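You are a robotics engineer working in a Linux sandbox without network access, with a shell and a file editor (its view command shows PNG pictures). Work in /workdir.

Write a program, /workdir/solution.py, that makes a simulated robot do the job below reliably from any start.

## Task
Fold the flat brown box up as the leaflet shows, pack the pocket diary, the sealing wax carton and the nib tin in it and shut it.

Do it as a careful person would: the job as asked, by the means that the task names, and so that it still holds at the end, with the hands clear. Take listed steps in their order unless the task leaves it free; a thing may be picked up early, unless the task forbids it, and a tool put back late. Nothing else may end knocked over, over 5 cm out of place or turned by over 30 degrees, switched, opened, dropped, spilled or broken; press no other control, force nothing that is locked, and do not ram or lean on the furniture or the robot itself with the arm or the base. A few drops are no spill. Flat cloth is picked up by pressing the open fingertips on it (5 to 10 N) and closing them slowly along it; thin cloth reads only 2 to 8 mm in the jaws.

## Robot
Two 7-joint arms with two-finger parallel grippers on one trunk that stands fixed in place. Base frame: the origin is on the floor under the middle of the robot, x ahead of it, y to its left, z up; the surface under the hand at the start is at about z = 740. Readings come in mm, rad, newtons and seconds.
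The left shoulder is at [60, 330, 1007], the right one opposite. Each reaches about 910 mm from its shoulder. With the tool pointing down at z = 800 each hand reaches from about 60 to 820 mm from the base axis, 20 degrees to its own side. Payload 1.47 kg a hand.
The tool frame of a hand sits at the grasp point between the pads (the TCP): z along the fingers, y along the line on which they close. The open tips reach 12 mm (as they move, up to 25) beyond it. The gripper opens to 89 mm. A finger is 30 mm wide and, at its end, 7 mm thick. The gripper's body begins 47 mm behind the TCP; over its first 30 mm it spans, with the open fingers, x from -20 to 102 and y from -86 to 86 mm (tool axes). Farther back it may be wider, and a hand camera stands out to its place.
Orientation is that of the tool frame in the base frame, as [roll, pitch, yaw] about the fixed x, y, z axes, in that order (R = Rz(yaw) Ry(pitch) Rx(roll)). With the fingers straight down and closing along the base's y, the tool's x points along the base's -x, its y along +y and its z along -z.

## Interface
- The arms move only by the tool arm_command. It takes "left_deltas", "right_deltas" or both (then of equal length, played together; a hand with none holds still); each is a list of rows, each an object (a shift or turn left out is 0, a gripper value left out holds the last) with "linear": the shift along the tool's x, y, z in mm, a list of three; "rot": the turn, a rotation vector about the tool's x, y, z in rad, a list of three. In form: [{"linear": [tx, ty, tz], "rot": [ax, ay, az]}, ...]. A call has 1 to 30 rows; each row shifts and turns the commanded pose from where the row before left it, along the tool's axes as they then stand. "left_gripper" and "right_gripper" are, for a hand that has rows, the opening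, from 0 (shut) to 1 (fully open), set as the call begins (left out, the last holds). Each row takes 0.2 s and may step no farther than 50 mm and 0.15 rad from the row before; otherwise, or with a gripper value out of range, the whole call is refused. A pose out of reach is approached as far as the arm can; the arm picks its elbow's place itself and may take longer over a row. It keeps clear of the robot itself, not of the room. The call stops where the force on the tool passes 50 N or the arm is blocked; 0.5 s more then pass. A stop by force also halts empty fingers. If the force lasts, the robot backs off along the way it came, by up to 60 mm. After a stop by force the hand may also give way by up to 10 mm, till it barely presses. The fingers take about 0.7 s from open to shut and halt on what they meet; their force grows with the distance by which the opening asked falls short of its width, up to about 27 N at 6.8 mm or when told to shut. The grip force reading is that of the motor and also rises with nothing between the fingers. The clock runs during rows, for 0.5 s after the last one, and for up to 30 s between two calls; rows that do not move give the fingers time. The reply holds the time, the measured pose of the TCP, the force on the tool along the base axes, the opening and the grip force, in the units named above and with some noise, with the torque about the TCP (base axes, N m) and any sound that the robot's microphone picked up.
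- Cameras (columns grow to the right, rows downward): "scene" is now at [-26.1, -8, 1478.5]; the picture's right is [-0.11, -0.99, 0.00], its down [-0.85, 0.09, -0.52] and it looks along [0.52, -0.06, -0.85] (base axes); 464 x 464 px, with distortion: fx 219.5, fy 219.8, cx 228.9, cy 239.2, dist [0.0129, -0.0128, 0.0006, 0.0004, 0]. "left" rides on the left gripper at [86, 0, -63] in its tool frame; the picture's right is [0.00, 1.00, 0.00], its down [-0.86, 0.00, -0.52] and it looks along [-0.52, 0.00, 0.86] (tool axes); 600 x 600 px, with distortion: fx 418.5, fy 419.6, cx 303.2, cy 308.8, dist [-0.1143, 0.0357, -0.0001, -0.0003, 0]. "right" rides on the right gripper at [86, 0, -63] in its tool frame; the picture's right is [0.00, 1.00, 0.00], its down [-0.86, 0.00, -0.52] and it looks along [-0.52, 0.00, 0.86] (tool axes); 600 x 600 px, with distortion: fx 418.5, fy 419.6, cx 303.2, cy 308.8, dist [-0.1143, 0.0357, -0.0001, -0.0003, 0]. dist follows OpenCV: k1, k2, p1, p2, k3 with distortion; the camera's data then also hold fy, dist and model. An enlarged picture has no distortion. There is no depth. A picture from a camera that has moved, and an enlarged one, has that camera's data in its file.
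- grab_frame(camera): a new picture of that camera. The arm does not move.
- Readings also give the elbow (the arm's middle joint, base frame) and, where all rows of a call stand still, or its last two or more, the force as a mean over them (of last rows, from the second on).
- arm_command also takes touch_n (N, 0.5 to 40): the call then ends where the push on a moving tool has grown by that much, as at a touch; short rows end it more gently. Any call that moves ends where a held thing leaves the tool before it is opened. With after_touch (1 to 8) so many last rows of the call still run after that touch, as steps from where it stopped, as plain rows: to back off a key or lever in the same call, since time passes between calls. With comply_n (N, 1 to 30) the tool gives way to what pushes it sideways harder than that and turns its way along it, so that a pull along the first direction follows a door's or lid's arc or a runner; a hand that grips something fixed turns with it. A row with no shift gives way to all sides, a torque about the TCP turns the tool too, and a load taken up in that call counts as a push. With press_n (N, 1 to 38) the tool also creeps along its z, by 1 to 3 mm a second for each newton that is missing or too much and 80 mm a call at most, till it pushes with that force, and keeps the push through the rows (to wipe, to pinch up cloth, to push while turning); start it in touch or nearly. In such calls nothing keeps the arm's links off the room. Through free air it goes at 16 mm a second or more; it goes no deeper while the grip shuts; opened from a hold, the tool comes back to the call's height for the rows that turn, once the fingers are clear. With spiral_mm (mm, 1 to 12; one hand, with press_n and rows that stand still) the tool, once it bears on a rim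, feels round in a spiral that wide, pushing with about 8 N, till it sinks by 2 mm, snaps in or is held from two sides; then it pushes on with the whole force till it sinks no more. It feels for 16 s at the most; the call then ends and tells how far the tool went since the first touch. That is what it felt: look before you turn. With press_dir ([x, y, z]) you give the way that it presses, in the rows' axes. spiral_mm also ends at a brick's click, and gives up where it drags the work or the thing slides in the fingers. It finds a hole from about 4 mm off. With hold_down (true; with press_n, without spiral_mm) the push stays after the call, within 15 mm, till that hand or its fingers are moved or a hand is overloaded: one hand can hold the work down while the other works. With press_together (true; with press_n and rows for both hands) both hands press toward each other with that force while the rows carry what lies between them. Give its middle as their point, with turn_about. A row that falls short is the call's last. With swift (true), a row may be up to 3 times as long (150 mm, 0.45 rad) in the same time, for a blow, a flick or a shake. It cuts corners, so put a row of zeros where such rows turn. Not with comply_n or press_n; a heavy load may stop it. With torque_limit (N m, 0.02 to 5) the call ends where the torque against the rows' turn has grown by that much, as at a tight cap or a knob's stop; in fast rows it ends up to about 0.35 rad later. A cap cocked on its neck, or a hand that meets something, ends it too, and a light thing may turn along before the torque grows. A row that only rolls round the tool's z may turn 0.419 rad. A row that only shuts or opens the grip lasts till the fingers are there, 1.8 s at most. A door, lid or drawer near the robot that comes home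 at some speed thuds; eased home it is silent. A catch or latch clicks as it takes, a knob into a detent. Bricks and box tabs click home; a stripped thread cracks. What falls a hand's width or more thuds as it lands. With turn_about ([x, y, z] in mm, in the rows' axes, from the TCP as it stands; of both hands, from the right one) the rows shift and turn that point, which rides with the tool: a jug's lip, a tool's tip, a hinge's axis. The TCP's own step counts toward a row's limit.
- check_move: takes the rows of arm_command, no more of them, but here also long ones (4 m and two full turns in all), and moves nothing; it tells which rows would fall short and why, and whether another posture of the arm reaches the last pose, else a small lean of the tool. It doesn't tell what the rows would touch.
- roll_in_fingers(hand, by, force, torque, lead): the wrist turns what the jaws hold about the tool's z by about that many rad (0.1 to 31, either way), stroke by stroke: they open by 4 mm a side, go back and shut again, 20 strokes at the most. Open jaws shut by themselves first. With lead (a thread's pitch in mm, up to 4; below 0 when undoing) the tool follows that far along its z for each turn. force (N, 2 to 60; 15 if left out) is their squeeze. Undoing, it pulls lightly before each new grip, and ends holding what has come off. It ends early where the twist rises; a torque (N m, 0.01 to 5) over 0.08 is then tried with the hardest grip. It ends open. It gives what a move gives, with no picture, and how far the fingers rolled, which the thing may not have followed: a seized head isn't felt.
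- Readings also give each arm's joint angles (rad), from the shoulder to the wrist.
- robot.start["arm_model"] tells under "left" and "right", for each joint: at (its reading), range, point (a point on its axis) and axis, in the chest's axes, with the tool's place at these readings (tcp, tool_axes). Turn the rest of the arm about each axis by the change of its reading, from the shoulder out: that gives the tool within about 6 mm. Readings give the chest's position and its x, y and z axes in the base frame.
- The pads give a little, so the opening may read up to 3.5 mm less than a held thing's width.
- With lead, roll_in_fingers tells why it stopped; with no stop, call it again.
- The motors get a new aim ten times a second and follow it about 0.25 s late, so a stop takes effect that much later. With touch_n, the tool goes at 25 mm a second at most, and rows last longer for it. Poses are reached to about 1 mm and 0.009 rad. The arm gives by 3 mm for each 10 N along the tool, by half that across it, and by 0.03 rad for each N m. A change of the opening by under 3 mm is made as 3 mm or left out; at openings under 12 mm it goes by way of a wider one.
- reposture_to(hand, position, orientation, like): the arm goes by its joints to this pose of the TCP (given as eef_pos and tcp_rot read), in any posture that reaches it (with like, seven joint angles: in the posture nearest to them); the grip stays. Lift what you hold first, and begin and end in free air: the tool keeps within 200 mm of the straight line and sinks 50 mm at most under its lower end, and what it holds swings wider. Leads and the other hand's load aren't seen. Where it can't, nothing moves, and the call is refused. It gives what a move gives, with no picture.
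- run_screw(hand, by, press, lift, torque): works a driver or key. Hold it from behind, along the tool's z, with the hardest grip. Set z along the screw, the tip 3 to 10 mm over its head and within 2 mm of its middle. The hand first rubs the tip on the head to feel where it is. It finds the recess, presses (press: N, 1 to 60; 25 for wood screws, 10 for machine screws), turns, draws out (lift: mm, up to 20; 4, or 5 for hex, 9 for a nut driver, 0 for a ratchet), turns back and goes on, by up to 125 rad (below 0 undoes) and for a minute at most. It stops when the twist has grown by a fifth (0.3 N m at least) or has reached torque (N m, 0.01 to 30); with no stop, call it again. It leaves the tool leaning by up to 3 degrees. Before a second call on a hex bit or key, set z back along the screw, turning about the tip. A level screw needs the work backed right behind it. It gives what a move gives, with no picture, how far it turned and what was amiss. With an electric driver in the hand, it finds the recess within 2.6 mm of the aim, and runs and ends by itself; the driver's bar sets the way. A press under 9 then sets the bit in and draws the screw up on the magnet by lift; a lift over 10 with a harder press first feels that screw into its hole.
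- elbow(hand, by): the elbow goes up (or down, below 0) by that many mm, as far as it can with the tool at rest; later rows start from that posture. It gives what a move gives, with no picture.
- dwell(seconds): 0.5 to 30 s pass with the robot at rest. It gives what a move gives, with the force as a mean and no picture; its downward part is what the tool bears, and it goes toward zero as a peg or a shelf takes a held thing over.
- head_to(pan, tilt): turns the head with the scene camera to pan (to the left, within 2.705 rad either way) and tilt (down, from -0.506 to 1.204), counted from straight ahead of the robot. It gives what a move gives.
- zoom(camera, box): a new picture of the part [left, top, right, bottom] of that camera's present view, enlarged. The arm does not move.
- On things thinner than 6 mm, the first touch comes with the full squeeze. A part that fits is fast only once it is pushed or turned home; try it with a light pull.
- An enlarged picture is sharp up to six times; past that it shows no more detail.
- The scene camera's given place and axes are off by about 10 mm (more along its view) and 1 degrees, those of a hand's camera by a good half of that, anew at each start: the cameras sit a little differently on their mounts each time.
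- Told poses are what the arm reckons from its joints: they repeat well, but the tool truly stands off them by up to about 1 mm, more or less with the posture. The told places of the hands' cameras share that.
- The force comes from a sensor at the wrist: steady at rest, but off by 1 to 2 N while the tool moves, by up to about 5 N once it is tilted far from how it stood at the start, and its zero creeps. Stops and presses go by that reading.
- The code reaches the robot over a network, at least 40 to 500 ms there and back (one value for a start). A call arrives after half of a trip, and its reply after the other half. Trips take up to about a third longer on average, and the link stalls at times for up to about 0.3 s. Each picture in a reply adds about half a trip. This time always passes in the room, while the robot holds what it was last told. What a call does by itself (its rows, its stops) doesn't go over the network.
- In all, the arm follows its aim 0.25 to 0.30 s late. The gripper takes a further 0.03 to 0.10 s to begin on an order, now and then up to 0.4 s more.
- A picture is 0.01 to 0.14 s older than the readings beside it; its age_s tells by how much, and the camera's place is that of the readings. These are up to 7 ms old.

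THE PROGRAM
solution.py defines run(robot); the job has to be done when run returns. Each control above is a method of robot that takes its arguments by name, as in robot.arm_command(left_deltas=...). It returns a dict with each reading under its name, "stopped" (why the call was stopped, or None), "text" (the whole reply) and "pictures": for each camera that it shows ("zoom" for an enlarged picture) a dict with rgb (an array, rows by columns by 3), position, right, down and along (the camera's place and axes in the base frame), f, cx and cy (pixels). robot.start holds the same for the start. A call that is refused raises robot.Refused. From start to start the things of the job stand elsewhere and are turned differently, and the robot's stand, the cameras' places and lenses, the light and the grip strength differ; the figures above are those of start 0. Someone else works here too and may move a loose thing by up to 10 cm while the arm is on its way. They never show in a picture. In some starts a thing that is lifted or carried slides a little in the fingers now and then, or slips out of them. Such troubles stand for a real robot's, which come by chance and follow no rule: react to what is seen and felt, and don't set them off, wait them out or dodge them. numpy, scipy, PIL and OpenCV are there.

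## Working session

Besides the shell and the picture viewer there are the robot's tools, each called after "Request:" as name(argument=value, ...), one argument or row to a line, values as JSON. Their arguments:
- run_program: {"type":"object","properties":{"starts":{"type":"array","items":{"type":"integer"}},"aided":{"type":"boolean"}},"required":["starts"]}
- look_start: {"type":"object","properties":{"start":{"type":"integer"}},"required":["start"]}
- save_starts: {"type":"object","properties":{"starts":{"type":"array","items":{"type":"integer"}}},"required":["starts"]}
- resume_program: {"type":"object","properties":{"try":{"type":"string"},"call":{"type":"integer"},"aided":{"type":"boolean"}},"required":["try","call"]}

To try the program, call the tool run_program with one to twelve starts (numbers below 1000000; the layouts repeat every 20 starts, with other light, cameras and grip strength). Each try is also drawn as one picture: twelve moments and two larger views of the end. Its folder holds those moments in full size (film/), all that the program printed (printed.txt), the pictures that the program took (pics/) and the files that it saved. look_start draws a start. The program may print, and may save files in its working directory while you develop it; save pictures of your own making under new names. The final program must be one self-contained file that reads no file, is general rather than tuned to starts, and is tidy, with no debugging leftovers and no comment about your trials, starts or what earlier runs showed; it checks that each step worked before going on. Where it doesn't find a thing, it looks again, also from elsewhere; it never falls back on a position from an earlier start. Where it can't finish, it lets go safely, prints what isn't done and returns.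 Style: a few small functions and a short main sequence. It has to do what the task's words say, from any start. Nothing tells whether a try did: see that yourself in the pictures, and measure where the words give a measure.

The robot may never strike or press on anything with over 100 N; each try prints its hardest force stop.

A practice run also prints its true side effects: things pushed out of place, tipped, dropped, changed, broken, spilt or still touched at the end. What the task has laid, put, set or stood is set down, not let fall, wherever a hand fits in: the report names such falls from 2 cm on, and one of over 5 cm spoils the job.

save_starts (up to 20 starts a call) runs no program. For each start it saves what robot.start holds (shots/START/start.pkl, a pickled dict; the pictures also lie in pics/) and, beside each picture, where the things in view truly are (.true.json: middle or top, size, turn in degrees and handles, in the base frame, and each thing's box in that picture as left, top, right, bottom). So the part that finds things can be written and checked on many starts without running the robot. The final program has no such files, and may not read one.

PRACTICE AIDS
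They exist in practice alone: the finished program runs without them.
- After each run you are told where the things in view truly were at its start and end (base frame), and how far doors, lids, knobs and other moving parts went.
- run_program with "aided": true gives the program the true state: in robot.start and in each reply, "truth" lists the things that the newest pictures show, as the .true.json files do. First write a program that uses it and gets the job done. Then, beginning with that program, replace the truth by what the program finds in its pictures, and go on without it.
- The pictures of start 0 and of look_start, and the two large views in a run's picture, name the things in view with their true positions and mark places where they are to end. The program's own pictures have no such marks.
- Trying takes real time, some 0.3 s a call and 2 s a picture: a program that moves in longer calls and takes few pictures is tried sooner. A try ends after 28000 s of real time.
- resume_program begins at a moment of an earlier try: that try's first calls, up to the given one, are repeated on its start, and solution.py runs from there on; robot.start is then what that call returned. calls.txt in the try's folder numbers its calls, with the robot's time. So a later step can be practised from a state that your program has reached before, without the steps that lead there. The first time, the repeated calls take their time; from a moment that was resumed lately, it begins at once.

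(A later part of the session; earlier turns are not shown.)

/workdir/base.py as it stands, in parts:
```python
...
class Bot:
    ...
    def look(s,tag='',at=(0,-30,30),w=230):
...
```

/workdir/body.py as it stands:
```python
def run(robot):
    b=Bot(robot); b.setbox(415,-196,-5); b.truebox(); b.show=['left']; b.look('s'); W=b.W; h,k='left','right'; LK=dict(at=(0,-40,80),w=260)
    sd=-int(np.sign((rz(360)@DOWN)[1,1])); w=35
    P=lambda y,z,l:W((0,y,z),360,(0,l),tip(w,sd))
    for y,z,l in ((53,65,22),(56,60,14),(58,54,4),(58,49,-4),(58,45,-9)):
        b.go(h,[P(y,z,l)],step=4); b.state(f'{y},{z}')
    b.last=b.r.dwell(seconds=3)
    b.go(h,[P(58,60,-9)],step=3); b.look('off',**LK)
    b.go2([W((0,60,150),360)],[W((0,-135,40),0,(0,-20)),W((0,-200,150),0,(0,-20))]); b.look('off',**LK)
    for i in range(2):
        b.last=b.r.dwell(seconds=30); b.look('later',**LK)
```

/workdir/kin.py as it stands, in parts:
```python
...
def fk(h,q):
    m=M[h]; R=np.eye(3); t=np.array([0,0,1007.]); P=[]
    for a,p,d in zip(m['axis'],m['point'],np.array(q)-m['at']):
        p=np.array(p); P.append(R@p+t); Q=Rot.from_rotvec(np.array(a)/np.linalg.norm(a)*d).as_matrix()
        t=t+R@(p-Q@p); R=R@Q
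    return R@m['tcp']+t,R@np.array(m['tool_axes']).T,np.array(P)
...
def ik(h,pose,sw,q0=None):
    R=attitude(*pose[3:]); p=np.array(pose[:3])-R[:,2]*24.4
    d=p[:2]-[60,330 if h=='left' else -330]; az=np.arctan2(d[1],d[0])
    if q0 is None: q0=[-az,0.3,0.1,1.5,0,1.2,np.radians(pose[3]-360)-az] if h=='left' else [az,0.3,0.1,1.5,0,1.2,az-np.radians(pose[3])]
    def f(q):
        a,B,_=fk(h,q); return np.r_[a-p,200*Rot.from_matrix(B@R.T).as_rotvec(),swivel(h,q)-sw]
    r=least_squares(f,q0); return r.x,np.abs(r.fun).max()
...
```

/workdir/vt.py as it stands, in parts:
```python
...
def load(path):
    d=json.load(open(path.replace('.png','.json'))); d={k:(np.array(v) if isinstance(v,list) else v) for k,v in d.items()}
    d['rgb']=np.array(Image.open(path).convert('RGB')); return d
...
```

```bash
cd /workdir; mkdir -p old; cp base.py steps.py body.py mk old/; python3 - <<'E'
from kin import *
for h,p in (('right',[560,-260,1030,0,0,0]),('left',[540,60,1020,360,0,0])):
    q,e=ik(h,p,40); print(h,q,round(e,1),fk(h,q)[2][3].round())
E
cat > p1_head.py <<'E'
"""Folds the flat mailer box, packs the three things in it and shuts it.

Box frame: origin on the table under the middle of the box's floor, X away from the
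robot, Y toward the front wall, z up. A hand's pose is [x, y, z, yaw, lean_x, lean_y]:
the place of its shut fingertips, the heading of the tool's x, and how far the wrist
leans out of the vertical toward x and y. Lengths are in mm and angles in degrees.
"""
import cv2
import numpy as np
from scipy.optimize import least_squares
from scipy.spatial.transform import Rotation

TABLE = 740.0
TIP = 24.4                      # from the TCP to the end of the shut fingers
OPEN = 88.8
LEFT, RIGHT = "left", "right"
NEAR, FAR = -1, 1
SIDE = {NEAR: "near", FAR: "far"}
ALONG = {LEFT: 360, RIGHT: 0}   # yaws at which the jaws close along the box's Y
ACROSS = {LEFT: 270, RIGHT: 90}  # and along its X
PARK = {LEFT: np.array([540., 60, 1020, 360, 0, 0]), RIGHT: np.array([560., -260, 1030, 0, 0, 0])}
ELBOW_OUT = {LEFT: [-0.35, 0.6, 1.2, 1.35, -0.58, 1.57, 0.85], RIGHT: [-0.95, 0.57, 1.5, 1.6, -0.56, 1.55, 0.55]}


class Trouble(Exception):
    """A step did not go as it should."""


def sind(angle):
    return np.sin(np.radians(angle))


def cosd(angle):
    return np.cos(np.radians(angle))


def turn(axis, angle):
    return Rotation.from_rotvec(np.multiply(axis, angle), degrees=True).as_matrix()


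def spin(angle):
    return turn((0, 0, 1), angle)


def attitude(yaw, lean_x, lean_y):
    return turn((-lean_y, lean_x, 0), 1) @ spin(yaw) @ np.diag([1., -1, -1])


def shifted(pose, x=0, y=0, z=0):
    return pose + [x, y, z, 0, 0, 0]


def sweep(start, end, step):
    """Values from start to end, both included, at most a step apart."""
    return np.linspace(start, end, int(np.ceil(abs(end - start) / step)) + 1)


E
cat > p2_arms.py <<'E'
# ---------------------------------------------------------------- arms

class Arms:
    """Moves the hands through poses, keeping track of what each was last told."""

    def __init__(self, robot):
        self.robot, self.last = robot, robot.start
        self.aim = dict(PARK)
        self.aim = {hand: self.pose(hand) for hand in PARK}

    def pose(self, hand):
        axes = Rotation.from_euler("xyz", self.last[hand + "_tcp_rot"]).as_matrix()
        out = -axes[:2, 2]
        lean = out / max(np.hypot(*out), 1e-9) * np.degrees(np.arctan2(np.hypot(*out), -axes[2, 2]))
        heading = turn((lean[1], -lean[0], 0), 1) @ axes[:, 0]
        yaw = np.degrees(np.arctan2(heading[1], heading[0]))
        yaw += 360 * round((self.aim[hand][3] - yaw) / 360)
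        return np.r_[self.last[hand + "_eef_pos"] + TIP * axes[:, 2], yaw, lean]

    def width(self, hand):
        return self.last[hand + "_width"]

    def force(self, hand):
        return np.array(self.last[hand + "_wrist_force"])

    @staticmethod
    def divide(start, path, step):
        poses = []
        for a, b in zip([start, *path], path):
            d = b - a
            count = int(max(np.linalg.norm(d[:3]) / step, (abs(d[3]) + np.hypot(*d[4:])) / 7.5) - 1e-6) + 1
            poses += list(np.linspace(a, b, count + 1)[1:])
        return poses

    @staticmethod
    def row(a, b):
        was, now = attitude(*a[3:]), attitude(*b[3:])
        shift = b[:3] - a[:3] - TIP * (now[:, 2] - was[:, 2])
        return {"linear": (was.T @ shift).tolist(), "rot": Rotation.from_matrix(was.T @ now).as_rotvec().tolist()}

    def play(self, paths, widths, step=40, **options):
        """Runs each hand's path, all at once; tells whether a touch ended it."""
        todo = {hand: self.divide(self.aim[hand], path, step) for hand, path in paths.items()}
        grips = {hand + "_gripper": w / OPEN for hand, w in widths.items() if w is not None}
        count = max(map(len, todo.values()))
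        todo = {hand: poses + poses[-1:] * (count - len(poses)) for hand, poses in todo.items()}
        for first in range(0, count, 30):
            part = {hand: [self.aim[hand], *poses[first:first + 30]] for hand, poses in todo.items()}
            rows = {hand + "_deltas": list(map(self.row, poses, poses[1:])) for hand, poses in part.items()}
            self.last = self.robot.arm_command(**rows, **grips, **options)
            why = self.last["stopped"]
            for hand, poses in part.items():
                self.aim[hand] = self.pose(hand) if why or "press_n" in options else poses[-1]
            if why and "held thing" in why:
                done = first + (int(why.split()[3].strip(":")) if "in row" in why else 30) - 1
                return self.play({h: p[min(done, count - 1):] for h, p in todo.items()}, widths, step, **options)
            if why and "touch_n" in options and "changed by as much" in why:
                return True
            if why:
                raise Trouble(why)
        return False

    def move(self, hand, *path, width=None, step=40, **options):
        return self.play({hand: path}, {hand: width}, step, **options)

    def grip(self, hand, width):
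        self.move(hand, self.aim[hand], self.aim[hand], width=width)

    def grip_card(self, hand):
        self.grip(hand, 0)
        if not 1 < self.width(hand) < 6:
            raise Trouble(f"the {hand} jaws read {self.width(hand)} mm, not one layer of card")

    def wait(self, seconds):
        self.last = self.robot.dwell(seconds=seconds)

    def touch(self, hand, pose, newtons=3):
        """Comes down on whatever is at the pose."""
        self.move(hand, shifted(pose, z=12), step=15)
        if not self.move(hand, shifted(pose, z=-12), step=2, touch_n=newtons):
            raise Trouble(f"the {hand} hand touched nothing")

    def pin(self, hand, pose, newtons):
        """Holds the work down at the pose until that hand moves again."""
        self.touch(hand, pose)
        for push in [newtons] if newtons <= 20 else [0.6 * newtons, newtons]:
            down = -attitude(*self.aim[hand][3:])[2]
            self.move(hand, *[self.aim[hand]] * 4, press_n=push, hold_down=True, press_dir=down.tolist())

    def lift(self, hand, x=0, y=0, z=60):
        """Eases off what the hand presses on, then rises."""
        self.move(hand, shifted(self.aim[hand], 0.3 * x, 0.3 * y, 21), step=3)
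        self.move(hand, shifted(self.aim[hand], 0.7 * x, 0.7 * y, z - 21))
        self.aim[hand] = self.pose(hand)

    def park(self, hands=(RIGHT, LEFT)):
        """Raises the hands to where their cameras overlook the table, elbows out."""
        self.play({h: [np.r_[self.aim[h][:2], max(self.aim[h][2], TABLE + 140), self.aim[h][3:]], PARK[h]]
                   for h in hands}, {h: 0 for h in hands})
        for hand in hands:
            if np.abs(np.subtract(self.last[hand + "_joint angles"], ELBOW_OUT[hand])).max() > 0.15:
                self.repose(hand)
            self.aim[hand] = self.pose(hand)

    def repose(self, hand):
        axes = attitude(*PARK[hand][3:])
        self.last = self.robot.reposture_to(
            hand=hand, position=(PARK[hand][:3] - TIP * axes[:, 2]).tolist(),
            orientation=Rotation.from_matrix(axes).as_euler("xyz").tolist(), like=ELBOW_OUT[hand])
        self.aim[hand] = PARK[hand]


E
cat > p3_eyes.py <<'E'
# ---------------------------------------------------------------- box

class Box:
    def __init__(self, robot):
        self.robot = robot
        self.place, self.yaw, self.fold = np.zeros(3), 0, {}

    def at(self, x, y, z, yaw, lean=(0, 0), width=None):
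        """The hand's pose for a point of the box frame; with a width, the tip of the tool's +y pad goes there."""
        angles = np.r_[yaw + self.yaw, spin(self.yaw)[:2, :2] @ lean]
        pad = [0, 0, 0] if width is None else [0, width / 2, np.sqrt(55 ** 2 - (width / 2 - 8.9) ** 2) - 54.3]
        return np.r_[self.place + spin(self.yaw) @ [x, y, z] - attitude(*angles) @ pad, angles]


E
cat > p4_steps.py <<'E'
# ---------------------------------------------------------------- folding

def hover(arms, left=None, right=None, height=70):
    """Brings the hands, each given as (pose, opening), to a height over their poses."""
    goals = {hand: goal for hand, goal in ((LEFT, left), (RIGHT, right)) if goal is not None}
    arms.play({hand: [shifted(pose, z=height + 40), shifted(pose, z=height)] for hand, (pose, _) in goals.items()},
              {hand: width for hand, (_, width) in goals.items()})


def swing(point, hinge_y, angle):
    """A point of the box frame after a turn about a crease that runs along X on the table."""
    hinge = np.array([0, hinge_y, 1.5])
    return hinge + turn((1, 0, 0), angle) @ (point - hinge)


def slide_blank(arms, box, goal):
    """Draws the blank under two fingertips to where both hands can work on it."""
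    start = box.at(0, -40, 3, 0, width=70) + np.r_[spin(box.yaw) @ [0, 35, 0], 0, 0, 0]
    hover(arms, right=(start, 70))
    arms.touch(RIGHT, start)
    end = np.r_[goal[0], goal[1] - 40, arms.aim[RIGHT][2], 0, 0, 0]
    arms.move(RIGHT, *[arms.aim[RIGHT]] * 3, press_n=6)
    end[2] = arms.aim[RIGHT][2]
    arms.move(RIGHT, end, step=6, press_n=6)
    arms.lift(RIGHT)


def crease_side(arms, box, side):
    """Pins a side wall and tilts the blank up by its opposite edge, so that the crease gives."""
    holder, lifter = (LEFT, RIGHT) if side == NEAR else (RIGHT, LEFT)
    edge = lambda x, z: box.at(-side * x, -20, z, ACROSS[lifter], (-4 * side, 0), 60)
    pin = box.at(side * 103, -20, 3, ACROSS[holder], (5 * side, 0))
    hover(arms, **{holder: (pin, 0), lifter: (edge(146, 0), 60)})
    arms.pin(holder, pin, 20)
    arms.touch(lifter, edge(146, 0), 2)
    floor = arms.aim[lifter][2] - edge(146, 0)[2] - 0.3
    raised = 55 * sind(box.fold[SIDE[-side] + " side"])
    x = 130 - 0.3 * raised
    arms.move(lifter, edge(x, floor), step=6)
    x -= 0.8 * np.clip(8 + side * arms.force(lifter)[0], -5, 5)
    reach = x + 91.5
    arc = lambda a: edge(reach * cosd(a) - raised * sind(a) - 91.5, floor + reach * sind(a) + raised * (cosd(a) - 1))
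    arms.move(lifter, arc(0), step=6)
    arms.move(lifter, *map(arc, sweep(3, 51, 3)))
    arms.wait(5)
    arms.move(lifter, *map(arc, sweep(48, 15, 3)))
    arms.move(lifter, shifted(arms.aim[lifter], x=-25 * side), step=8)
    arms.move(lifter, shifted(arms.aim[lifter], x=-10 * side, z=30))
    arms.lift(holder)


def fold_side(arms, box, side):
    """Pushes a creased side wall well past upright, so that it springs back to nearly so."""
    holder, pusher = (LEFT, RIGHT) if side == FAR else (RIGHT, LEFT)
    pad = lambda x, z: box.at(side * x, -20, z, ACROSS[pusher], (4 * side, 0), 45)
    pin = box.at(-side * 45, -20, 3, ACROSS[holder], (-22 * side, 0))
    hover(arms, **{holder: (pin, 0), pusher: (pad(146, 0), 45)})
    arms.pin(holder, pin, 22)
    arms.move(pusher, pad(146, 2), step=12)
    arms.move(pusher, pad(126, 2), pad(118, 9), pad(110, 16), pad(100, 22), pad(90, 24), pad(78, 24), pad(64, 19), step=4)
    arms.wait(3)
    arms.move(pusher, pad(85, 28), pad(112, 28), pad(115, 80), step=12)
    arms.lift(holder)


def fold_ears(arms, box, end):
    """Swings both ears in at the front (end 1) or at the back (end -1)."""
    holder, pusher = (RIGHT, LEFT) if end > 0 else (LEFT, RIGHT)
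    arc = lambda side, a, z=9, r=37: box.at(side * (95 - r * sind(a)), end * (93.3 + r * cosd(a)), z, ALONG[pusher])
    pin = box.at(0, -end * 55, 1, ALONG[holder])
    hover(arms, **{holder: (pin, 50), pusher: (arc(NEAR, -55, r=45), 0)})
    arms.pin(holder, pin, 14)
    for side in (NEAR, FAR):
        arms.move(pusher, arc(side, -55, 80, 45))
        arms.move(pusher, arc(side, -55, 9, 45), step=12)
        arms.move(pusher, *[arc(side, a) for a in sweep(-40, 113, 8)])
        arms.wait(1.5)
        arms.move(pusher, *[arc(side, a) for a in sweep(113, 40, 18)], arc(side, 35, 80))
    arms.lift(holder)


def side_grip(box, hand, hinge_y=0, tilt=0):
    """Where a hand holds its side wall, with the box tilted about a crease."""
    point, lean = ((-91.5, -15, 24), 40) if hand == LEFT else ((91.5, -35, 22), -25)
    return box.at(*swing(point, hinge_y, tilt), ACROSS[hand], (0, lean - tilt))


def take_side(arms, box, hand):
    arms.move(hand, side_grip(box, hand), step=12)
    arms.grip_card(hand)


def leave_side(arms, hand):
    arms.grip(hand, 45)
    arms.move(hand, shifted(arms.aim[hand], z=70))


def crease_front(arms, box):
    """Pins the front wall and tilts the box over it."""
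    pin = box.at(0, 108, 3, ALONG[LEFT], (0, 20))
    hover(arms, (pin, 0), (side_grip(box, RIGHT), 50))
    arms.pin(LEFT, pin, 20)
    take_side(arms, box, RIGHT)
    arms.move(RIGHT, *[side_grip(box, RIGHT, 96.5, -a) for a in sweep(0, 48, 4)])
    arms.wait(4)
    arms.move(RIGHT, *[side_grip(box, RIGHT, 96.5, -a) for a in sweep(48, 16, 4)])
    arms.lift(LEFT)
    arms.move(RIGHT, *[side_grip(box, RIGHT, 96.5, -a) for a in sweep(12, 0, 4)])
    leave_side(arms, RIGHT)


def roll_front(arms, box):
    """Raises the front wall, rolls its inner half over the ears and presses the tabs home."""
    pad = lambda y, z, width=0, lean=0: box.at(0, y, z, ALONG[LEFT], (0, lean), width)
    hover(arms, right=(side_grip(box, RIGHT), 50))
    take_side(arms, box, RIGHT)
    box.look()
    hover(arms, left=(pad(208, 12), 0))
    arms.move(LEFT, pad(208, 12), step=12)
    arms.move(LEFT, *[pad(109.5 + 96 * cosd(a), 96 * sind(a) - 24) for a in sweep(30, 90, 15)], step=10)
    arms.move(LEFT, pad(92, 70), pad(83, 64), pad(74, 61, 0, -3), pad(66, 54, 0, -6), pad(60, 45, 0, -10),
              pad(59, 42, 0, -12), step=3)
    for width in (14, 24, 34, 44, 54):
        arms.move(LEFT, pad(59, 42, width, -12), width=width)
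    for y, z, width in ((58, 34, 54), (60, 28, 46), (63, 23, 38), (66, 14, 36), (67, 8, 33), (70, 6, 30)):
        arms.move(LEFT, pad(y, z, width), pad(y, z, width), width=width, step=5)
    arms.move(LEFT, *[pad(72, 6, 26)] * 3, width=0)
    if not 6 < arms.width(LEFT) < 12:
        raise Trouble(f"the rolled front wall is {arms.width(LEFT)} mm thick")
    arms.move(LEFT, *[pad(78, 9, 30)] * 3, width=30)
    arms.move(LEFT, box.at(0, 93, 70, ALONG[LEFT]))
    arms.grip(LEFT, 0)
    arms.pin(LEFT, box.at(0, 91, 46, ALONG[LEFT]), 25)
    arms.lift(LEFT)
    leave_side(arms, RIGHT)


def crease_back(arms, box):
    """Pins the back wall and tilts the box over it."""
    pin = box.at(12, -110, 12, ACROSS[RIGHT], (0, -35))
    hover(arms, (side_grip(box, LEFT), 40), (pin, 0))
    arms.pin(RIGHT, pin, 20)
    take_side(arms, box, LEFT)
    arms.move(LEFT, *[side_grip(box, LEFT, -96.5, a) for a in sweep(0, 60, 4)])
    arms.wait(4)
    arms.move(LEFT, *[side_grip(box, LEFT, -96.5, a) for a in sweep(60, 24, 4)])
    arms.lift(RIGHT, y=-50, z=140)
    arms.move(LEFT, *[side_grip(box, LEFT, -96.5, a) for a in sweep(20, 0, 4)])
    leave_side(arms, LEFT)


def on_lid(box, slope, x, out, off=0, yaw=0, twist=0):
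    """A pose with the fingers lying along the open lid, `out` from the back wall's foot and `off` its face."""
    return box.at(*swing((x, -96.5 - out, 1.5 + off), -96.5, -slope), yaw, (0, slope + twist - 90))


def face_lid(arms, box, x=0):
    """The left hand steadies the box, and the right comes round to the lid's free end."""
    slope = box.fold["back wall"]
    hover(arms, left=(side_grip(box, LEFT), 40))
    take_side(arms, box, LEFT)
    arms.move(RIGHT, box.at(0, -345, 280, 0, (0, -45)), on_lid(box, slope, x, 290), width=70)
    return slope


def raise_back(arms, box):
    """Swings the lid upright by its flap, which sets the back wall's crease."""
    slope = face_lid(arms, box)
    arms.move(RIGHT, on_lid(box, slope, 0, 233), step=15)
    arms.grip_card(RIGHT)
    arms.move(RIGHT, *[on_lid(box, a, 0, 233) for a in sweep(slope, 91, 4)])
    arms.wait(8)
    arms.move(RIGHT, *[on_lid(box, a, 0, 233) for a in sweep(88, 44, 4)])
    arms.grip(RIGHT, 70)
    arms.move(RIGHT, on_lid(box, 44, 0, 290), box.at(0, -310, 280, 0, (0, -45)))
    leave_side(arms, LEFT)


def twist(arms, arc, start, end, back):
    """Grips a flap, turns it about its crease and lets it come back to rest."""
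    arms.move(RIGHT, arc(start), step=15)
    arms.grip_card(RIGHT)
    arms.move(RIGHT, *map(arc, sweep(start, end, 6)))
    arms.wait(3)
    arms.move(RIGHT, *map(arc, sweep(end, back, 6)))
    arms.grip(RIGHT, 28)


def crease_lid(arms, box):
    """Bends up the lid's two wings and its flap."""
    slope = face_lid(arms, box)
    for side in (FAR, NEAR):
        wing = lambda a, out=191: on_lid(box, slope, side * (86.5 + 20 * cosd(a)), out, 20 * sind(a), side * a)
        if (start := box.fold[SIDE[side] + " wing"]) < 30:
            arms.move(RIGHT, wing(start, 290), width=60)
            twist(arms, wing, start, 78, 42)
            arms.move(RIGHT, wing(42, 290))
    flap = lambda a, out=7: on_lid(box, slope, 0, 226 + out * cosd(a), out * sind(a), 0, a)
    if (start := box.fold["flap"]) < 45:
        arms.move(RIGHT, flap(start, 64), width=60)
        twist(arms, flap, start, 110, 60)
        arms.move(RIGHT, flap(60, 70))
    arms.move(RIGHT, box.at(0, -310, 290, 0, (0, -15)))
    leave_side(arms, LEFT)


def fold_wings(arms, box):
    """Presses the lid to the table and lays each wing over, so that it springs back to upright."""
    slope = box.fold["back wall"]
    press = lambda a, off: box.at(*swing((0, -181.5, 1.5 + off), -96.5, -a), ALONG[LEFT], (0, 35))
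    finger = lambda side, x, z: box.at(side * (x + 16), -250, z, ALONG[RIGHT], (0, -15))
    arms.play({LEFT: [press(slope, 90), press(slope, 45)], RIGHT: [finger(FAR, 125, 230)]}, {})
    arms.move(LEFT, *[press(a, 8) for a in sweep(slope, 7, 4)], step=10)
    arms.pin(LEFT, press(0, 2), 20)
    for side in (FAR, NEAR):
        arms.move(RIGHT, finger(side, 125, 90))
        arms.move(RIGHT, finger(side, 125, 8), step=15)
        arms.move(RIGHT, *[finger(side, 88 + 36 * cosd(a), 36 * sind(a) - 14) for a in sweep(45, 90, 15)],
                  *[finger(side, 86.5 + 27 * cosd(a), 1.5 + 27 * sind(a)) for a in sweep(105, 168, 13)], step=4)
        arms.wait(2)
        arms.move(RIGHT, finger(side, 62, 18), finger(side, 85, 32), finger(side, 100, 40), finger(side, 100, 90), step=10)
    arms.move(RIGHT, finger(NEAR, 100, 240))
    arms.move(LEFT, *[press(a, 8) for a in sweep(4, 40, 4)], step=4)
    arms.move(LEFT, press(40, 60))


def lower_lid(arms, box):
    """Swings the lid over until its wings have entered between the side walls."""
    slope = box.fold["back wall"]
    behind = lambda a, off, out, lean: box.at(*swing((0, -96.5 - out, 1.5 + off), -96.5, -a), 0, (0, lean))
    on_top = lambda a, off, out, lean: box.at(0, -96.5 + out * cosd(a) - off * sind(a),
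                                              44.5 + out * sind(a) + off * cosd(a), 0, (0, lean))
    pin = box.at(0, 84, 47, ALONG[LEFT], (0, 54))
    arms.play({LEFT: [shifted(pin, z=70), shifted(pin, z=30)],
               RIGHT: [box.at(0, -375, 280, 0, (0, -30)), box.at(0, -375, 130, 0, (0, -55))]}, {})
    arms.pin(LEFT, pin, 18)
    arms.move(RIGHT, behind(slope, -35, 270, -55), behind(slope, -35, 200, -55))
    arms.move(RIGHT, *[behind(a, -14, 200, np.interp(a, (40, 90), (-55, -30))) for a in sweep(slope, 88, 4)], step=15)
    arms.move(RIGHT, *[on_top(a, np.interp(a, (24, 75, 90), (3, 6, 9)), np.interp(a, (24, 90), (110, 155)),
                              np.interp(a, (24, 90), (-20, -30))) for a in sweep(90, 24, 2)], step=15)
    arms.lift(LEFT, y=70, z=45)


def shut_lid(arms, box):
    """Lowers the lid, hooks its flap in behind the front wall and presses it home."""
    claw = lambda y, z, lean: box.at(0, y, z, ALONG[LEFT], (0, lean), 35)
    stop = lambda y, z: box.at(0, y, z, ALONG[RIGHT], (0, -20))
    lower_lid(arms, box)
    arms.move(LEFT, claw(130, 150, 24), width=35)
    arms.move(LEFT, claw(68, 130, 24), claw(68, 96, 24), step=10)
    arms.move(RIGHT, stop(-40, 130), stop(-135, 80), stop(-125, 32), stop(-107, 32), step=20)
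    box.look()
    arms.move(LEFT, claw(62, 91, 28), claw(56, 86, 33), claw(49, 80, 38), claw(48, 74, 34), claw(49, 69, 30),
              claw(53, 65, 22), claw(56, 60, 14), claw(58, 54, 4), claw(58, 49, -4), claw(58, 46, -9), step=2)
    arms.wait(2)
    arms.lift(LEFT)
    arms.move(RIGHT, stop(-135, 40), stop(-160, 110))


# ---------------------------------------------------------------- packing

def pack(arms, box, name):
    """Carries a thing from where it lies to its place on the box's floor."""
    _, width, (x, y) = THINGS[name]
    px, py, yaw = box.find(name)
    yaw = 260 + (yaw - 260) % 180
    pick = np.array([px, py, TABLE + 8, yaw, 0, 0])
    hover(arms, left=(pick, width + 16))
    arms.move(LEFT, pick, step=12)
    arms.grip(LEFT, 0)
    arms.move(LEFT, shifted(pick, z=30), step=12)
    spot = box.at(x, y, 7, ALONG[LEFT])
    arms.move(LEFT, shifted(pick, z=55), shifted(spot, z=56), step=25)
    arms.touch(LEFT, spot)
    arms.grip(LEFT, width + 10)
    arms.move(LEFT, shifted(spot, z=70), step=15)


THINGS = {"pocket diary": (78, 52, (-35, -28)), "sealing wax carton": (90, 30, (0, 42)), "nib tin": (56, 36, (45, -28))}


E
cat > p5_main.py <<'E'
PLAN = [(crease_side, NEAR), (crease_side, FAR), (fold_side, NEAR), (fold_side, FAR), (fold_ears, 1), (fold_ears, -1),
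        (crease_front,), (roll_front,), (crease_back,), (raise_back,), (crease_lid,), (fold_wings,),
        (pack, "pocket diary"), (pack, "sealing wax carton"), (pack, "nib tin"), (shut_lid,)]
E
cat > dev.py <<'E'

# ================= development harness =================
import pickle
np.set_printoptions(precision=1,suppress=True,linewidth=200)
SH={'left side':'far side','right side':'near side','front wall':'front wall','wall top':'wall top','inner wall':'inner wall','back wall':'back wall','lid':'lid','lid flap':'flap','left lid wing':'far wing','right lid wing':'near wing','left front ear':'far front ear','right front ear':'near front ear','left back ear':'far back ear','right back ear':'near back ear'}
AB={'far side':'Sf','near side':'Sn','front wall':'F','wall top':'T','inner wall':'I','back wall':'B','lid':'L','flap':'Fl','far wing':'Wf','near wing':'Wn','far front ear':'Eff','near front ear':'Efn','far back ear':'Ebf','near back ear':'Ebn'}
G={'n':0,'tag':'','seen':{}}
def true_state(T):
    T={t['name']:t for t in T}; b=T['flat brown box']; yaw=b['yaw']%360-180; ys=[]
    for n,sg in(('front wall',1),('back wall',-1)):
        t=T.get('flat brown box '+n)
        if t: ys.append(np.degrees(np.arctan2(sg*t['axis'][1],sg*t['axis'][0])))
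    if ys: yaw=(np.mean(ys)+yaw)/2
    return np.array([*b['centre'][:2],TABLE]),yaw,{SH[n[15:]]:t['now'] for n,t in T.items() if 'now' in t},T
def true_look(box):
    r=box.robot; pics={}; T=[]
    sp=G['scene']; d=box.place+spin(box.yaw)@[0,-80,30]-sp['position']; z=d@sp['along']
    u,v=sp['cx']+sp['f']*(d@sp['right'])/z,sp['cy']+sp['f']*(d@sp['down'])/z; w=320*sp['f']/z
    for k,q in (('scene',r.zoom(camera='scene',box=[int(u-w),int(v-w),int(u+w),int(v+w)])),('right',r.grab_frame(camera='right')),('left',r.grab_frame(camera='left'))):
        pics[k]=list(q['pictures'].values())[0]; T+=q.get('truth',[])
    box.place,box.yaw,f,T=true_state(T); box.fold.update(f); G['seen'].update(T)
    pickle.dump(dict(pics=pics,truth=T,fold=dict(box.fold),place=box.place,yaw=box.yaw,tag=G['tag']),open(f"look{G['n']:02d}.pkl",'wb')); G['n']+=1
    print('LOOK',G['tag'],f"t{q['t']:.0f}",box.place[:2],f'{box.yaw:.1f}',*[f'{AB[k]}={v:.0f}' for k,v in sorted(box.fold.items()) if abs(v)>2.5])
Box.look=true_look
Box.find=lambda box,n:(*G['seen'][n]['centre'][:2],G['seen'][n]['yaw'])
_play=Arms.play
def play(self,paths,widths,step=40,**o):
    import sys
    f=sys._getframe(1)
    while f.f_code.co_name in('move','grip','grip_card','play','touch','pin','lift','hover'): f=f.f_back
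    try: return _play(self,paths,widths,step,**o)
    finally:
        b=G['box']; R=spin(b.yaw); s=''
        for h in paths:
            p=self.pose(h); e=p-self.aim[h]
            s+=f" {h[0].upper()}{R.T@(p[:3]-b.place)}F{R.T@self.force(h)}w{self.width(h)}"+(f' ERR{e}' if np.abs(e).max()>3 else '')
        snd=[l for l in self.last['text'].split('\n') if l.strip() and not l.startswith(('left','right','chest','head','t:')) and 'of its own' not in l and 'stopped: no' not in l and 'changed by as much' not in l]
        print(f"  {f.f_code.co_name}:{f.f_lineno}{s}",*snd)
Arms.play=play
_repose=Arms.repose
def repose(self,h):
    q=self.last[h+'_joint angles']; t=self.last['t']; _repose(self,h); print('  repose',h,q,'->',self.last[h+'_joint angles'],self.last['stopped'],round(self.last['t']-t,1))
Arms.repose=repose
def run(robot):
    arms=Arms(robot); box=G['box']=Box(robot); box.fold={k:0 for k in AB}
    box.place,box.yaw,f,T=true_state(robot.start['truth'] if FIRST<0 else robot.grab_frame(camera='scene')['truth'])
    if FIRST<0:
        robot.head_to(pan=-0.1,tilt=1.0); arms.repose(RIGHT); arms.repose(LEFT); arms.park()
    q=robot.grab_frame(camera='scene'); G['scene']=q['pictures']['scene']
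    G['tag']='start'; box.look()
    if FIRST<0:
        pickle.dump(dict(pic=G['scene'],truth=q['truth']),open('scene.pkl','wb'))
        key=min(GOALS,key=lambda k:np.hypot(*(box.place[:2]-k)))
        for i in range(2):
            if np.hypot(*(box.place[:2]-GOALS[key]))<10 and abs(box.yaw)<3: break
            slide_blank(arms,box,GOALS[key]); arms.park(); G['tag']='slide'; box.look()
        for p in (box.at(0,20,290,90),box.at(0,-200,290,-90)):
            arms.move(RIGHT,p); G['tag']='calib'; box.look()
        arms.park([RIGHT])
    for i,(f,*a) in enumerate(PLAN):
        if not FIRST<=i<=LAST: continue
        G['tag']=f'{i}:{f.__name__}:in'
        try: f(arms,box,*a)
        except Trouble as e:
            print('TROUBLE',e); box.look(); return
        arms.park(); G['tag']=f'{i}:{f.__name__}'; box.look()
GOALS={(409,-195):(400,-165),(596,-212):(525,-160),(585,-264):(520,-175),(429,-217):(400,-215),(427,-91):(400,-150),(509,-94):(475,-150),(449,-158):(400,-150)}
E
cat > mk <<'E'
#!/bin/bash
cd /workdir; cat p1_head.py p2_arms.py p3_eyes.py p4_steps.py p5_main.py dev.py > solution.py; echo "FIRST,LAST=${1:--1},${2:-99}" >> solution.py; python3 -c "import solution"
E
./mk
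```

```text
right [-1.09  0.56  1.6   1.66 -0.56  1.51  0.55] 0.0 [ 178. -443. 1256.]
left [-0.44  0.6   1.35  1.47 -0.59  1.53  0.89] 0.0 [ 241.  359. 1242.]
```

```bash
cd /workdir; sed -i 's/^ELBOW_OUT = .*/ELBOW_OUT = {LEFT: [-0.44, 0.6, 1.35, 1.47, -0.59, 1.53, 0.89], RIGHT: [-1.09, 0.56, 1.6, 1.66, -0.56, 1.51, 0.55]}/' p1_head.py; sed -i 's/    start = box.at(0, -40, 3, 0, width=70) + .*/    start = box.at(0, -75, 3, 0, width=70)/' p4_steps.py; ./mk
```

```text
(no output)
```

Request:
run_program(
  starts=[0,2],
  aided=true,
)

```text
start 0: the program crashed; ended at 15 s after 8 calls; force stops 0; side effects: none; picture: runs/035_start0/film.png
truly, at the start (base frame, mm): flat brown box middle [409.0, -195.0, 741.0], turned 173.0 degrees; pocket diary middle [463.0, 251.0, 752.0], turned -21.0 degrees; flat brown box inside top [409.0, -197.0, 743.0], turned 173.0 degrees; sealing wax carton middle [436.0, 181.0, 752.0], turned -21.0 degrees; nib tin middle [411.0, 117.0, 752.0], turned -21.0 degrees; order tray middle [437.0, 184.0, 745.0], turned -21.0 degrees; green cloth middle [673.0, 250.0, 761.0], its own corners [[708.0, 166.0, 763.0], [581.0, 206.0, 743.0], [641.0, 226.0, 783.0], [766.0, 237.0, 741.0]], 30% lying open; flat brown box left side middle [522.0, -210.0, 741.0], turned to 0.0 degrees (shut 90.0, open 0.0); flat brown box front wall middle [424.0, -78.0, 741.0], turned to -0.0 degrees (shut 90.0, open 0.0); flat brown box right side middle [297.0, -181.0, 741.0], turned to 0.0 degrees (shut 90.0, open 0.0); flat brown box back wall middle [394.0, -313.0, 741.0], turned to -0.0 degrees (shut 90.0, open 0.0); flat brown box wall top middle [428.0, -53.0, 741.0], turned to 0.0 degrees (shut 90.0, open 0.0); flat brown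 box left front ear middle [537.0, -90.0, 741.0], turned to -0.0 degrees (shut 90.0, open 0.0); flat brown box inner wall middle [431.0, -29.0, 741.0], turned to 0.0 degrees (shut 90.0, open 0.0); flat brown box left back ear middle [506.0, -326.0, 741.0], turned to 0.0 degrees (shut 90.0, open 0.0); flat brown box right front ear middle [313.0, -62.0, 741.0], turned to -0.0 degrees (shut 90.0, open 0.0)
truly, at the end (base frame, mm): flat brown box middle [409.0, -195.0, 741.0], turned 173.0 degrees; pocket diary middle [463.0, 251.0, 752.0], turned -21.0 degrees; flat brown box inside top [409.0, -197.0, 743.0], turned 173.0 degrees; sealing wax carton middle [436.0, 181.0, 752.0], turned -21.0 degrees; nib tin middle [411.0, 117.0, 752.0], turned -21.0 degrees; leaflet middle [736.0, -281.0, 873.0], turned -82.0 degrees; flat brown box left side middle [522.0, -210.0, 741.0], turned to 0.0 degrees (shut 90.0, open 0.0); flat brown box left back ear middle [506.0, -326.0, 741.0], turned to 0.0 degrees (shut 90.0, open 0.0); flat brown box inner wall middle [431.0, -29.0, 741.0], turned to 0.0 degrees (shut 90.0, open 0.0); flat brown box left front ear middle [537.0, -90.0, 741.0], turned to -0.0 degrees (shut 90.0, open 0.0); flat brown box wall top middle [428.0, -53.0, 741.0], turned to 0.0 degrees (shut 90.0, open 0.0); order tray middle [437.0, 184.0, 745.0], turned -21.0 degrees; flat brown box front wall middle [424.0, -78.0, 741.0], turned to -0.0 degrees (shut 90.0, open 0.0); flat brown box back wall middle [394.0, -313.0, 741.0], turned to -0.0 degrees (shut 90.0, open 0.0); green cloth middle [673.0, 250.0, 761.0], its own corners [[708.0, 166.0, 763.0], [581.0, 206.0, 743.0], [641.0, 226.0, 783.0], [766.0, 237.0, 741.0]], 30% lying open; flat brown box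 left lid wing middle [482.0, -441.0, 741.0], turned to 0.0 degrees (shut 90.0, open 0.0)
truly, parts that move: flat brown box left side turns from 90 (shut) to 0 (open) degrees: 0 at the start, 0 to 0 on the way, 0 at the end; flat brown box front wall turns from 90 (shut) to 0 (open) degrees: -0 at the start, -0 to -0 on the way, -0 at the end; flat brown box right side turns from 90 (shut) to 0 (open) degrees: 0 at the start, 0 to 0 on the way, 0 at the end; flat brown box back wall turns from 90 (shut) to 0 (open) degrees: -0 at the start, -0 to -0 on the way, -0 at the end; flat brown box wall top turns from 90 (shut) to 0 (open) degrees: 0 at the start, 0 to 0 on the way, 0 at the end; flat brown box left front ear turns from 90 (shut) to 0 (open) degrees: -0 at the start, -0 to -0 on the way, -0 at the end; flat brown box inner wall turns from 90 (shut) to 0 (open) degrees: 0 at the start, 0 to 0 on the way, 0 at the end; flat brown box left back ear turns from 90 (shut) to 0 (open) degrees: 0 at the start, 0 to 0 on the way, 0 at the end
  repose right [1.445, -0.497, -0.852, 2.084, -0.372, 1.412, -2.423] -> [-1.094, 0.517, 1.566, 1.66, -0.52, 1.489, 0.513] None 5.6
  repose left [1.587, -0.473, -1.203, 2.147, -0.471, 1.216, -2.543] -> [-0.426, 0.56, 1.293, 1.478, -0.541, 1.503, 0.859] None 4.9
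  park:155 R[158.3 -45.2 289.9]F[ 0.1  0.1 -0.3]w0.0 L[ 97.7 269.1 280.2]F[-0.1  0.1  0. ]w0.0
Traceback (most recent call last):
  File "solution.py", line 517, in run
    G['tag']='start'; box.look()
                      ~~~~~~~~^^
  File "solution.py", line 490, in true_look
    print('LOOK',G['tag'],f"t{q['t']:.0f}",box.place[:2],f'{box.yaw:.1f}',*[f'{AB[k]}={v:.0f}' for k,v in sorted(box.fold.items()) if abs(v)>2.5])
                              ~^^^^^
KeyError: 't'

start 2: the program crashed; ended at 12 s after 8 calls; force stops 0; side effects: none; picture: runs/035_start2/film.png
truly, at the start (base frame, mm): flat brown box middle [596.0, -212.0, 741.0], turned 148.0 degrees; pocket diary middle [644.0, 119.0, 752.0], turned -116.0 degrees; flat brown box inside top [595.0, -213.0, 743.0], turned 148.0 degrees; sealing wax carton middle [576.0, 152.0, 752.0], turned -116.0 degrees; nib tin middle [514.0, 182.0, 752.0], turned -116.0 degrees; flat brown box right back ear middle [438.0, -253.0, 741.0], turned to 0.0 degrees (shut 90.0, open 0.0); flat brown box right lid wing middle [385.0, -357.0, 741.0], turned to 0.0 degrees (shut 90.0, open 0.0); flat brown box right side middle [500.0, -153.0, 741.0], turned to 0.0 degrees (shut 90.0, open 0.0); flat brown box back wall middle [534.0, -313.0, 741.0], turned to -0.0 degrees (shut 90.0, open 0.0); flat brown box lid middle [475.0, -409.0, 741.0], turned to 0.0 degrees (shut 90.0, open 0.0); flat brown box right front ear middle [563.0, -50.0, 741.0], turned to -0.0 degrees (shut 90.0, open 0.0); order tray middle [579.0, 151.0, 745.0], turned -116.0 degrees; flat brown box left back ear middle [631.0, -371.0, 741.0], turned to 0.0 degrees (shut 90.0, open 0.0); flat brown box lid flap middle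 [418.0, -501.0, 741.0], turned to 0.0 degrees (shut 90.0, open 0.0); flat brown box left lid wing middle [562.0, -466.0, 741.0], turned to 0.0 degrees (shut 90.0, open 0.0); flat brown box front wall middle [658.0, -111.0, 741.0], turned to -0.0 degrees (shut 90.0, open 0.0)
truly, at the end (base frame, mm): flat brown box middle [596.0, -212.0, 741.0], turned 148.0 degrees; pocket diary middle [644.0, 119.0, 752.0], turned -116.0 degrees; flat brown box inside top [595.0, -213.0, 743.0], turned 148.0 degrees; sealing wax carton middle [576.0, 152.0, 752.0], turned -116.0 degrees; nib tin middle [514.0, 182.0, 752.0], turned -116.0 degrees; flat brown box back wall middle [534.0, -313.0, 741.0], turned to -0.0 degrees (shut 90.0, open 0.0); order tray middle [579.0, 151.0, 745.0], turned -116.0 degrees; flat brown box right front ear middle [563.0, -50.0, 741.0], turned to -0.0 degrees (shut 90.0, open 0.0); flat brown box right back ear middle [438.0, -253.0, 741.0], turned to 0.0 degrees (shut 90.0, open 0.0); flat brown box right side middle [500.0, -153.0, 741.0], turned to 0.0 degrees (shut 90.0, open 0.0); flat brown box left back ear middle [631.0, -371.0, 741.0], turned to 0.0 degrees (shut 90.0, open 0.0); flat brown box left side middle [693.0, -271.0, 741.0], turned to 0.0 degrees (shut 90.0, open 0.0); flat brown box lid middle [475.0, -409.0, 741.0], turned to 0.0 degrees (shut 90.0, open 0.0); flat brown box front wall middle [658.0, -111.0, 741.0], turned to -0.0 degrees (shut 90.0, open 0.0); flat brown box inner wall middle [684.0, -69.0, 741.0], turned to 0.0 degrees (shut 90.0, open 0.0); flat brown box wall top middle [671.0, -90.0, 741.0], turned to 0.0 degrees (shut 90.0, open 0.0)
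truly, parts that move: flat brown box right back ear turns from 90 (shut) to 0 (open) degrees: 0 at the start, 0 to 0 on the way, 0 at the end; flat brown box right lid wing turns from 90 (shut) to 0 (open) degrees: 0 at the start, 0 to 0 on the way, 0 at the end; flat brown box right side turns from 90 (shut) to 0 (open) degrees: 0 at the start, 0 to 0 on the way, 0 at the end; flat brown box back wall turns from 90 (shut) to 0 (open) degrees: -0 at the start, -0 to -0 on the way, -0 at the end; flat brown box lid turns from 90 (shut) to 0 (open) degrees: 0 at the start, 0 to 0 on the way, 0 at the end; flat brown box right front ear turns from 90 (shut) to 0 (open) degrees: -0 at the start, -0 to -0 on the way, -0 at the end; flat brown box left back ear turns from 90 (shut) to 0 (open) degrees: 0 at the start, 0 to 0 on the way, 0 at the end; flat brown box lid flap turns from 90 (shut) to 0 (open) degrees: 0 at the start, 0 to 0 on the way, 0 at the end
  repose right [1.337, -0.679, -0.796, 2.231, -0.469, 1.44, -2.41] -> [-1.1, 0.517, 1.569, 1.662, -0.517, 1.487, 0.517] None 5.3
  repose left [1.061, -0.358, -0.38, 2.077, -0.131, 1.403, -2.416] -> [-0.426, 0.562, 1.292, 1.475, -0.536, 1.504, 0.853] None 4.5
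  park:155 R[ -5.7 -59.7 289.9]F[-0.2 -0.   0. ]w0.0 L[-190.8  201.7  280.3]F[-0.1 -0.2  0.2]w0.0
Traceback (most recent call last):
  File "solution.py", line 517, in run
    G['tag']='start'; box.look()
                      ~~~~~~~~^^
  File "solution.py", line 490, in true_look
    print('LOOK',G['tag'],f"t{q['t']:.0f}",box.place[:2],f'{box.yaw:.1f}',*[f'{AB[k]}={v:.0f}' for k,v in sorted(box.fold.items()) if abs(v)>2.5])
                              ~^^^^^
KeyError: 't'
```

```bash
cd /workdir; sed -i "s/f\"t{q\['t'\]:.0f}\"/f\"t{G['arms'].last['t']:.0f}\"/; s/    arms=Arms(robot); box=/    arms=G['arms']=Arms(robot); box=/" dev.py
cat > mock.py <<'E'
import pickle,json,glob,numpy as np,os,sys
from scipy.spatial.transform import Rotation as Rot
class Mock:
    class Refused(Exception): pass
    def __init__(s):
        s.start=pickle.load(open('/workdir/shots/0/start.pkl','rb'))
        T=json.load(open(glob.glob('/workdir/shots/0/pics/*scene.true.json')[0])); s.T=T if isinstance(T,list) else T['things']
        s.start['truth']=s.T; s.r=dict(s.start); s.n=0
    def rep(s,why=None): s.r['stopped']=why; s.r['text']=''; s.n+=1; return dict(s.r)
    def arm_command(s,**k):
        why=None; L=set()
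        for h in('left','right'):
            rows=k.get(h+'_deltas')
            if not rows: assert h+'_gripper' not in k; continue
            assert 1<=len(rows)<=30; L.add(len(rows)); json.dumps(k)
            p=np.array(s.r[h+'_eef_pos'],float); R=Rot.from_euler('xyz',s.r[h+'_tcp_rot']).as_matrix()
            for r in rows[:len(rows)//2] if 'touch_n' in k else rows:
                assert np.linalg.norm(r['linear'])<=50 and np.linalg.norm(r['rot'])<=0.15,r
                p=p+R@r['linear']; R=R@Rot.from_rotvec(r['rot']).as_matrix()
            s.r[h+'_eef_pos']=p.tolist(); s.r[h+'_tcp_rot']=Rot.from_matrix(R).as_euler('xyz').tolist()
            if h+'_gripper' in k:
                assert 0<=k[h+'_gripper']<=1
                f=sys._getframe(); names=[]
                while f: names.append(f.f_code.co_name); f=f.f_back
                s.r[h+'_width']=max(k[h+'_gripper']*88.8,3 if 'grip_card' in names else 9 if 'roll_front' in names else 30 if 'pack' in names else 0)
        assert len(L)==1; s.r['t']+=0.2*L.pop()+0.6
        return s.rep('changed by as much' if 'touch_n' in k else None)
    def reposture_to(s,hand,position,orientation,like): s.r[hand+'_eef_pos']=position; s.r[hand+'_tcp_rot']=orientation; s.r[hand+'_joint angles']=like; return s.rep()
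    def dwell(s,seconds): s.r['t']+=seconds; return s.rep()
    def head_to(s,pan,tilt): return s.rep()
    def grab_frame(s,camera): return dict(pictures={camera:s.start['pictures'][camera]},truth=s.T)
    def zoom(s,camera,box): return dict(pictures={'zoom':s.start['pictures'][camera]},truth=s.T)
if __name__=='__main__':
    sys.path.insert(0,'/workdir'); os.makedirs('/tmp/mock',exist_ok=True); os.chdir('/tmp/mock')
    import solution; m=Mock(); solution.run(m); print(m.n,'calls',m.r['t'])
E
./mk; python3 mock.py | tail -4
```

```text
  shut_lid:440 R[  -0. -160.  110.]F[0. 0. 0.]w0.0
  park:155 R[158.  -45.5 290. ]F[0. 0. 0.]w0.0 L[ 97.8 269.5 280. ]F[0. 0. 0.]w0.0
LOOK 15:shut_lid t633 [ 409. -195.] -7.2
289 calls 633.0000000000003
```

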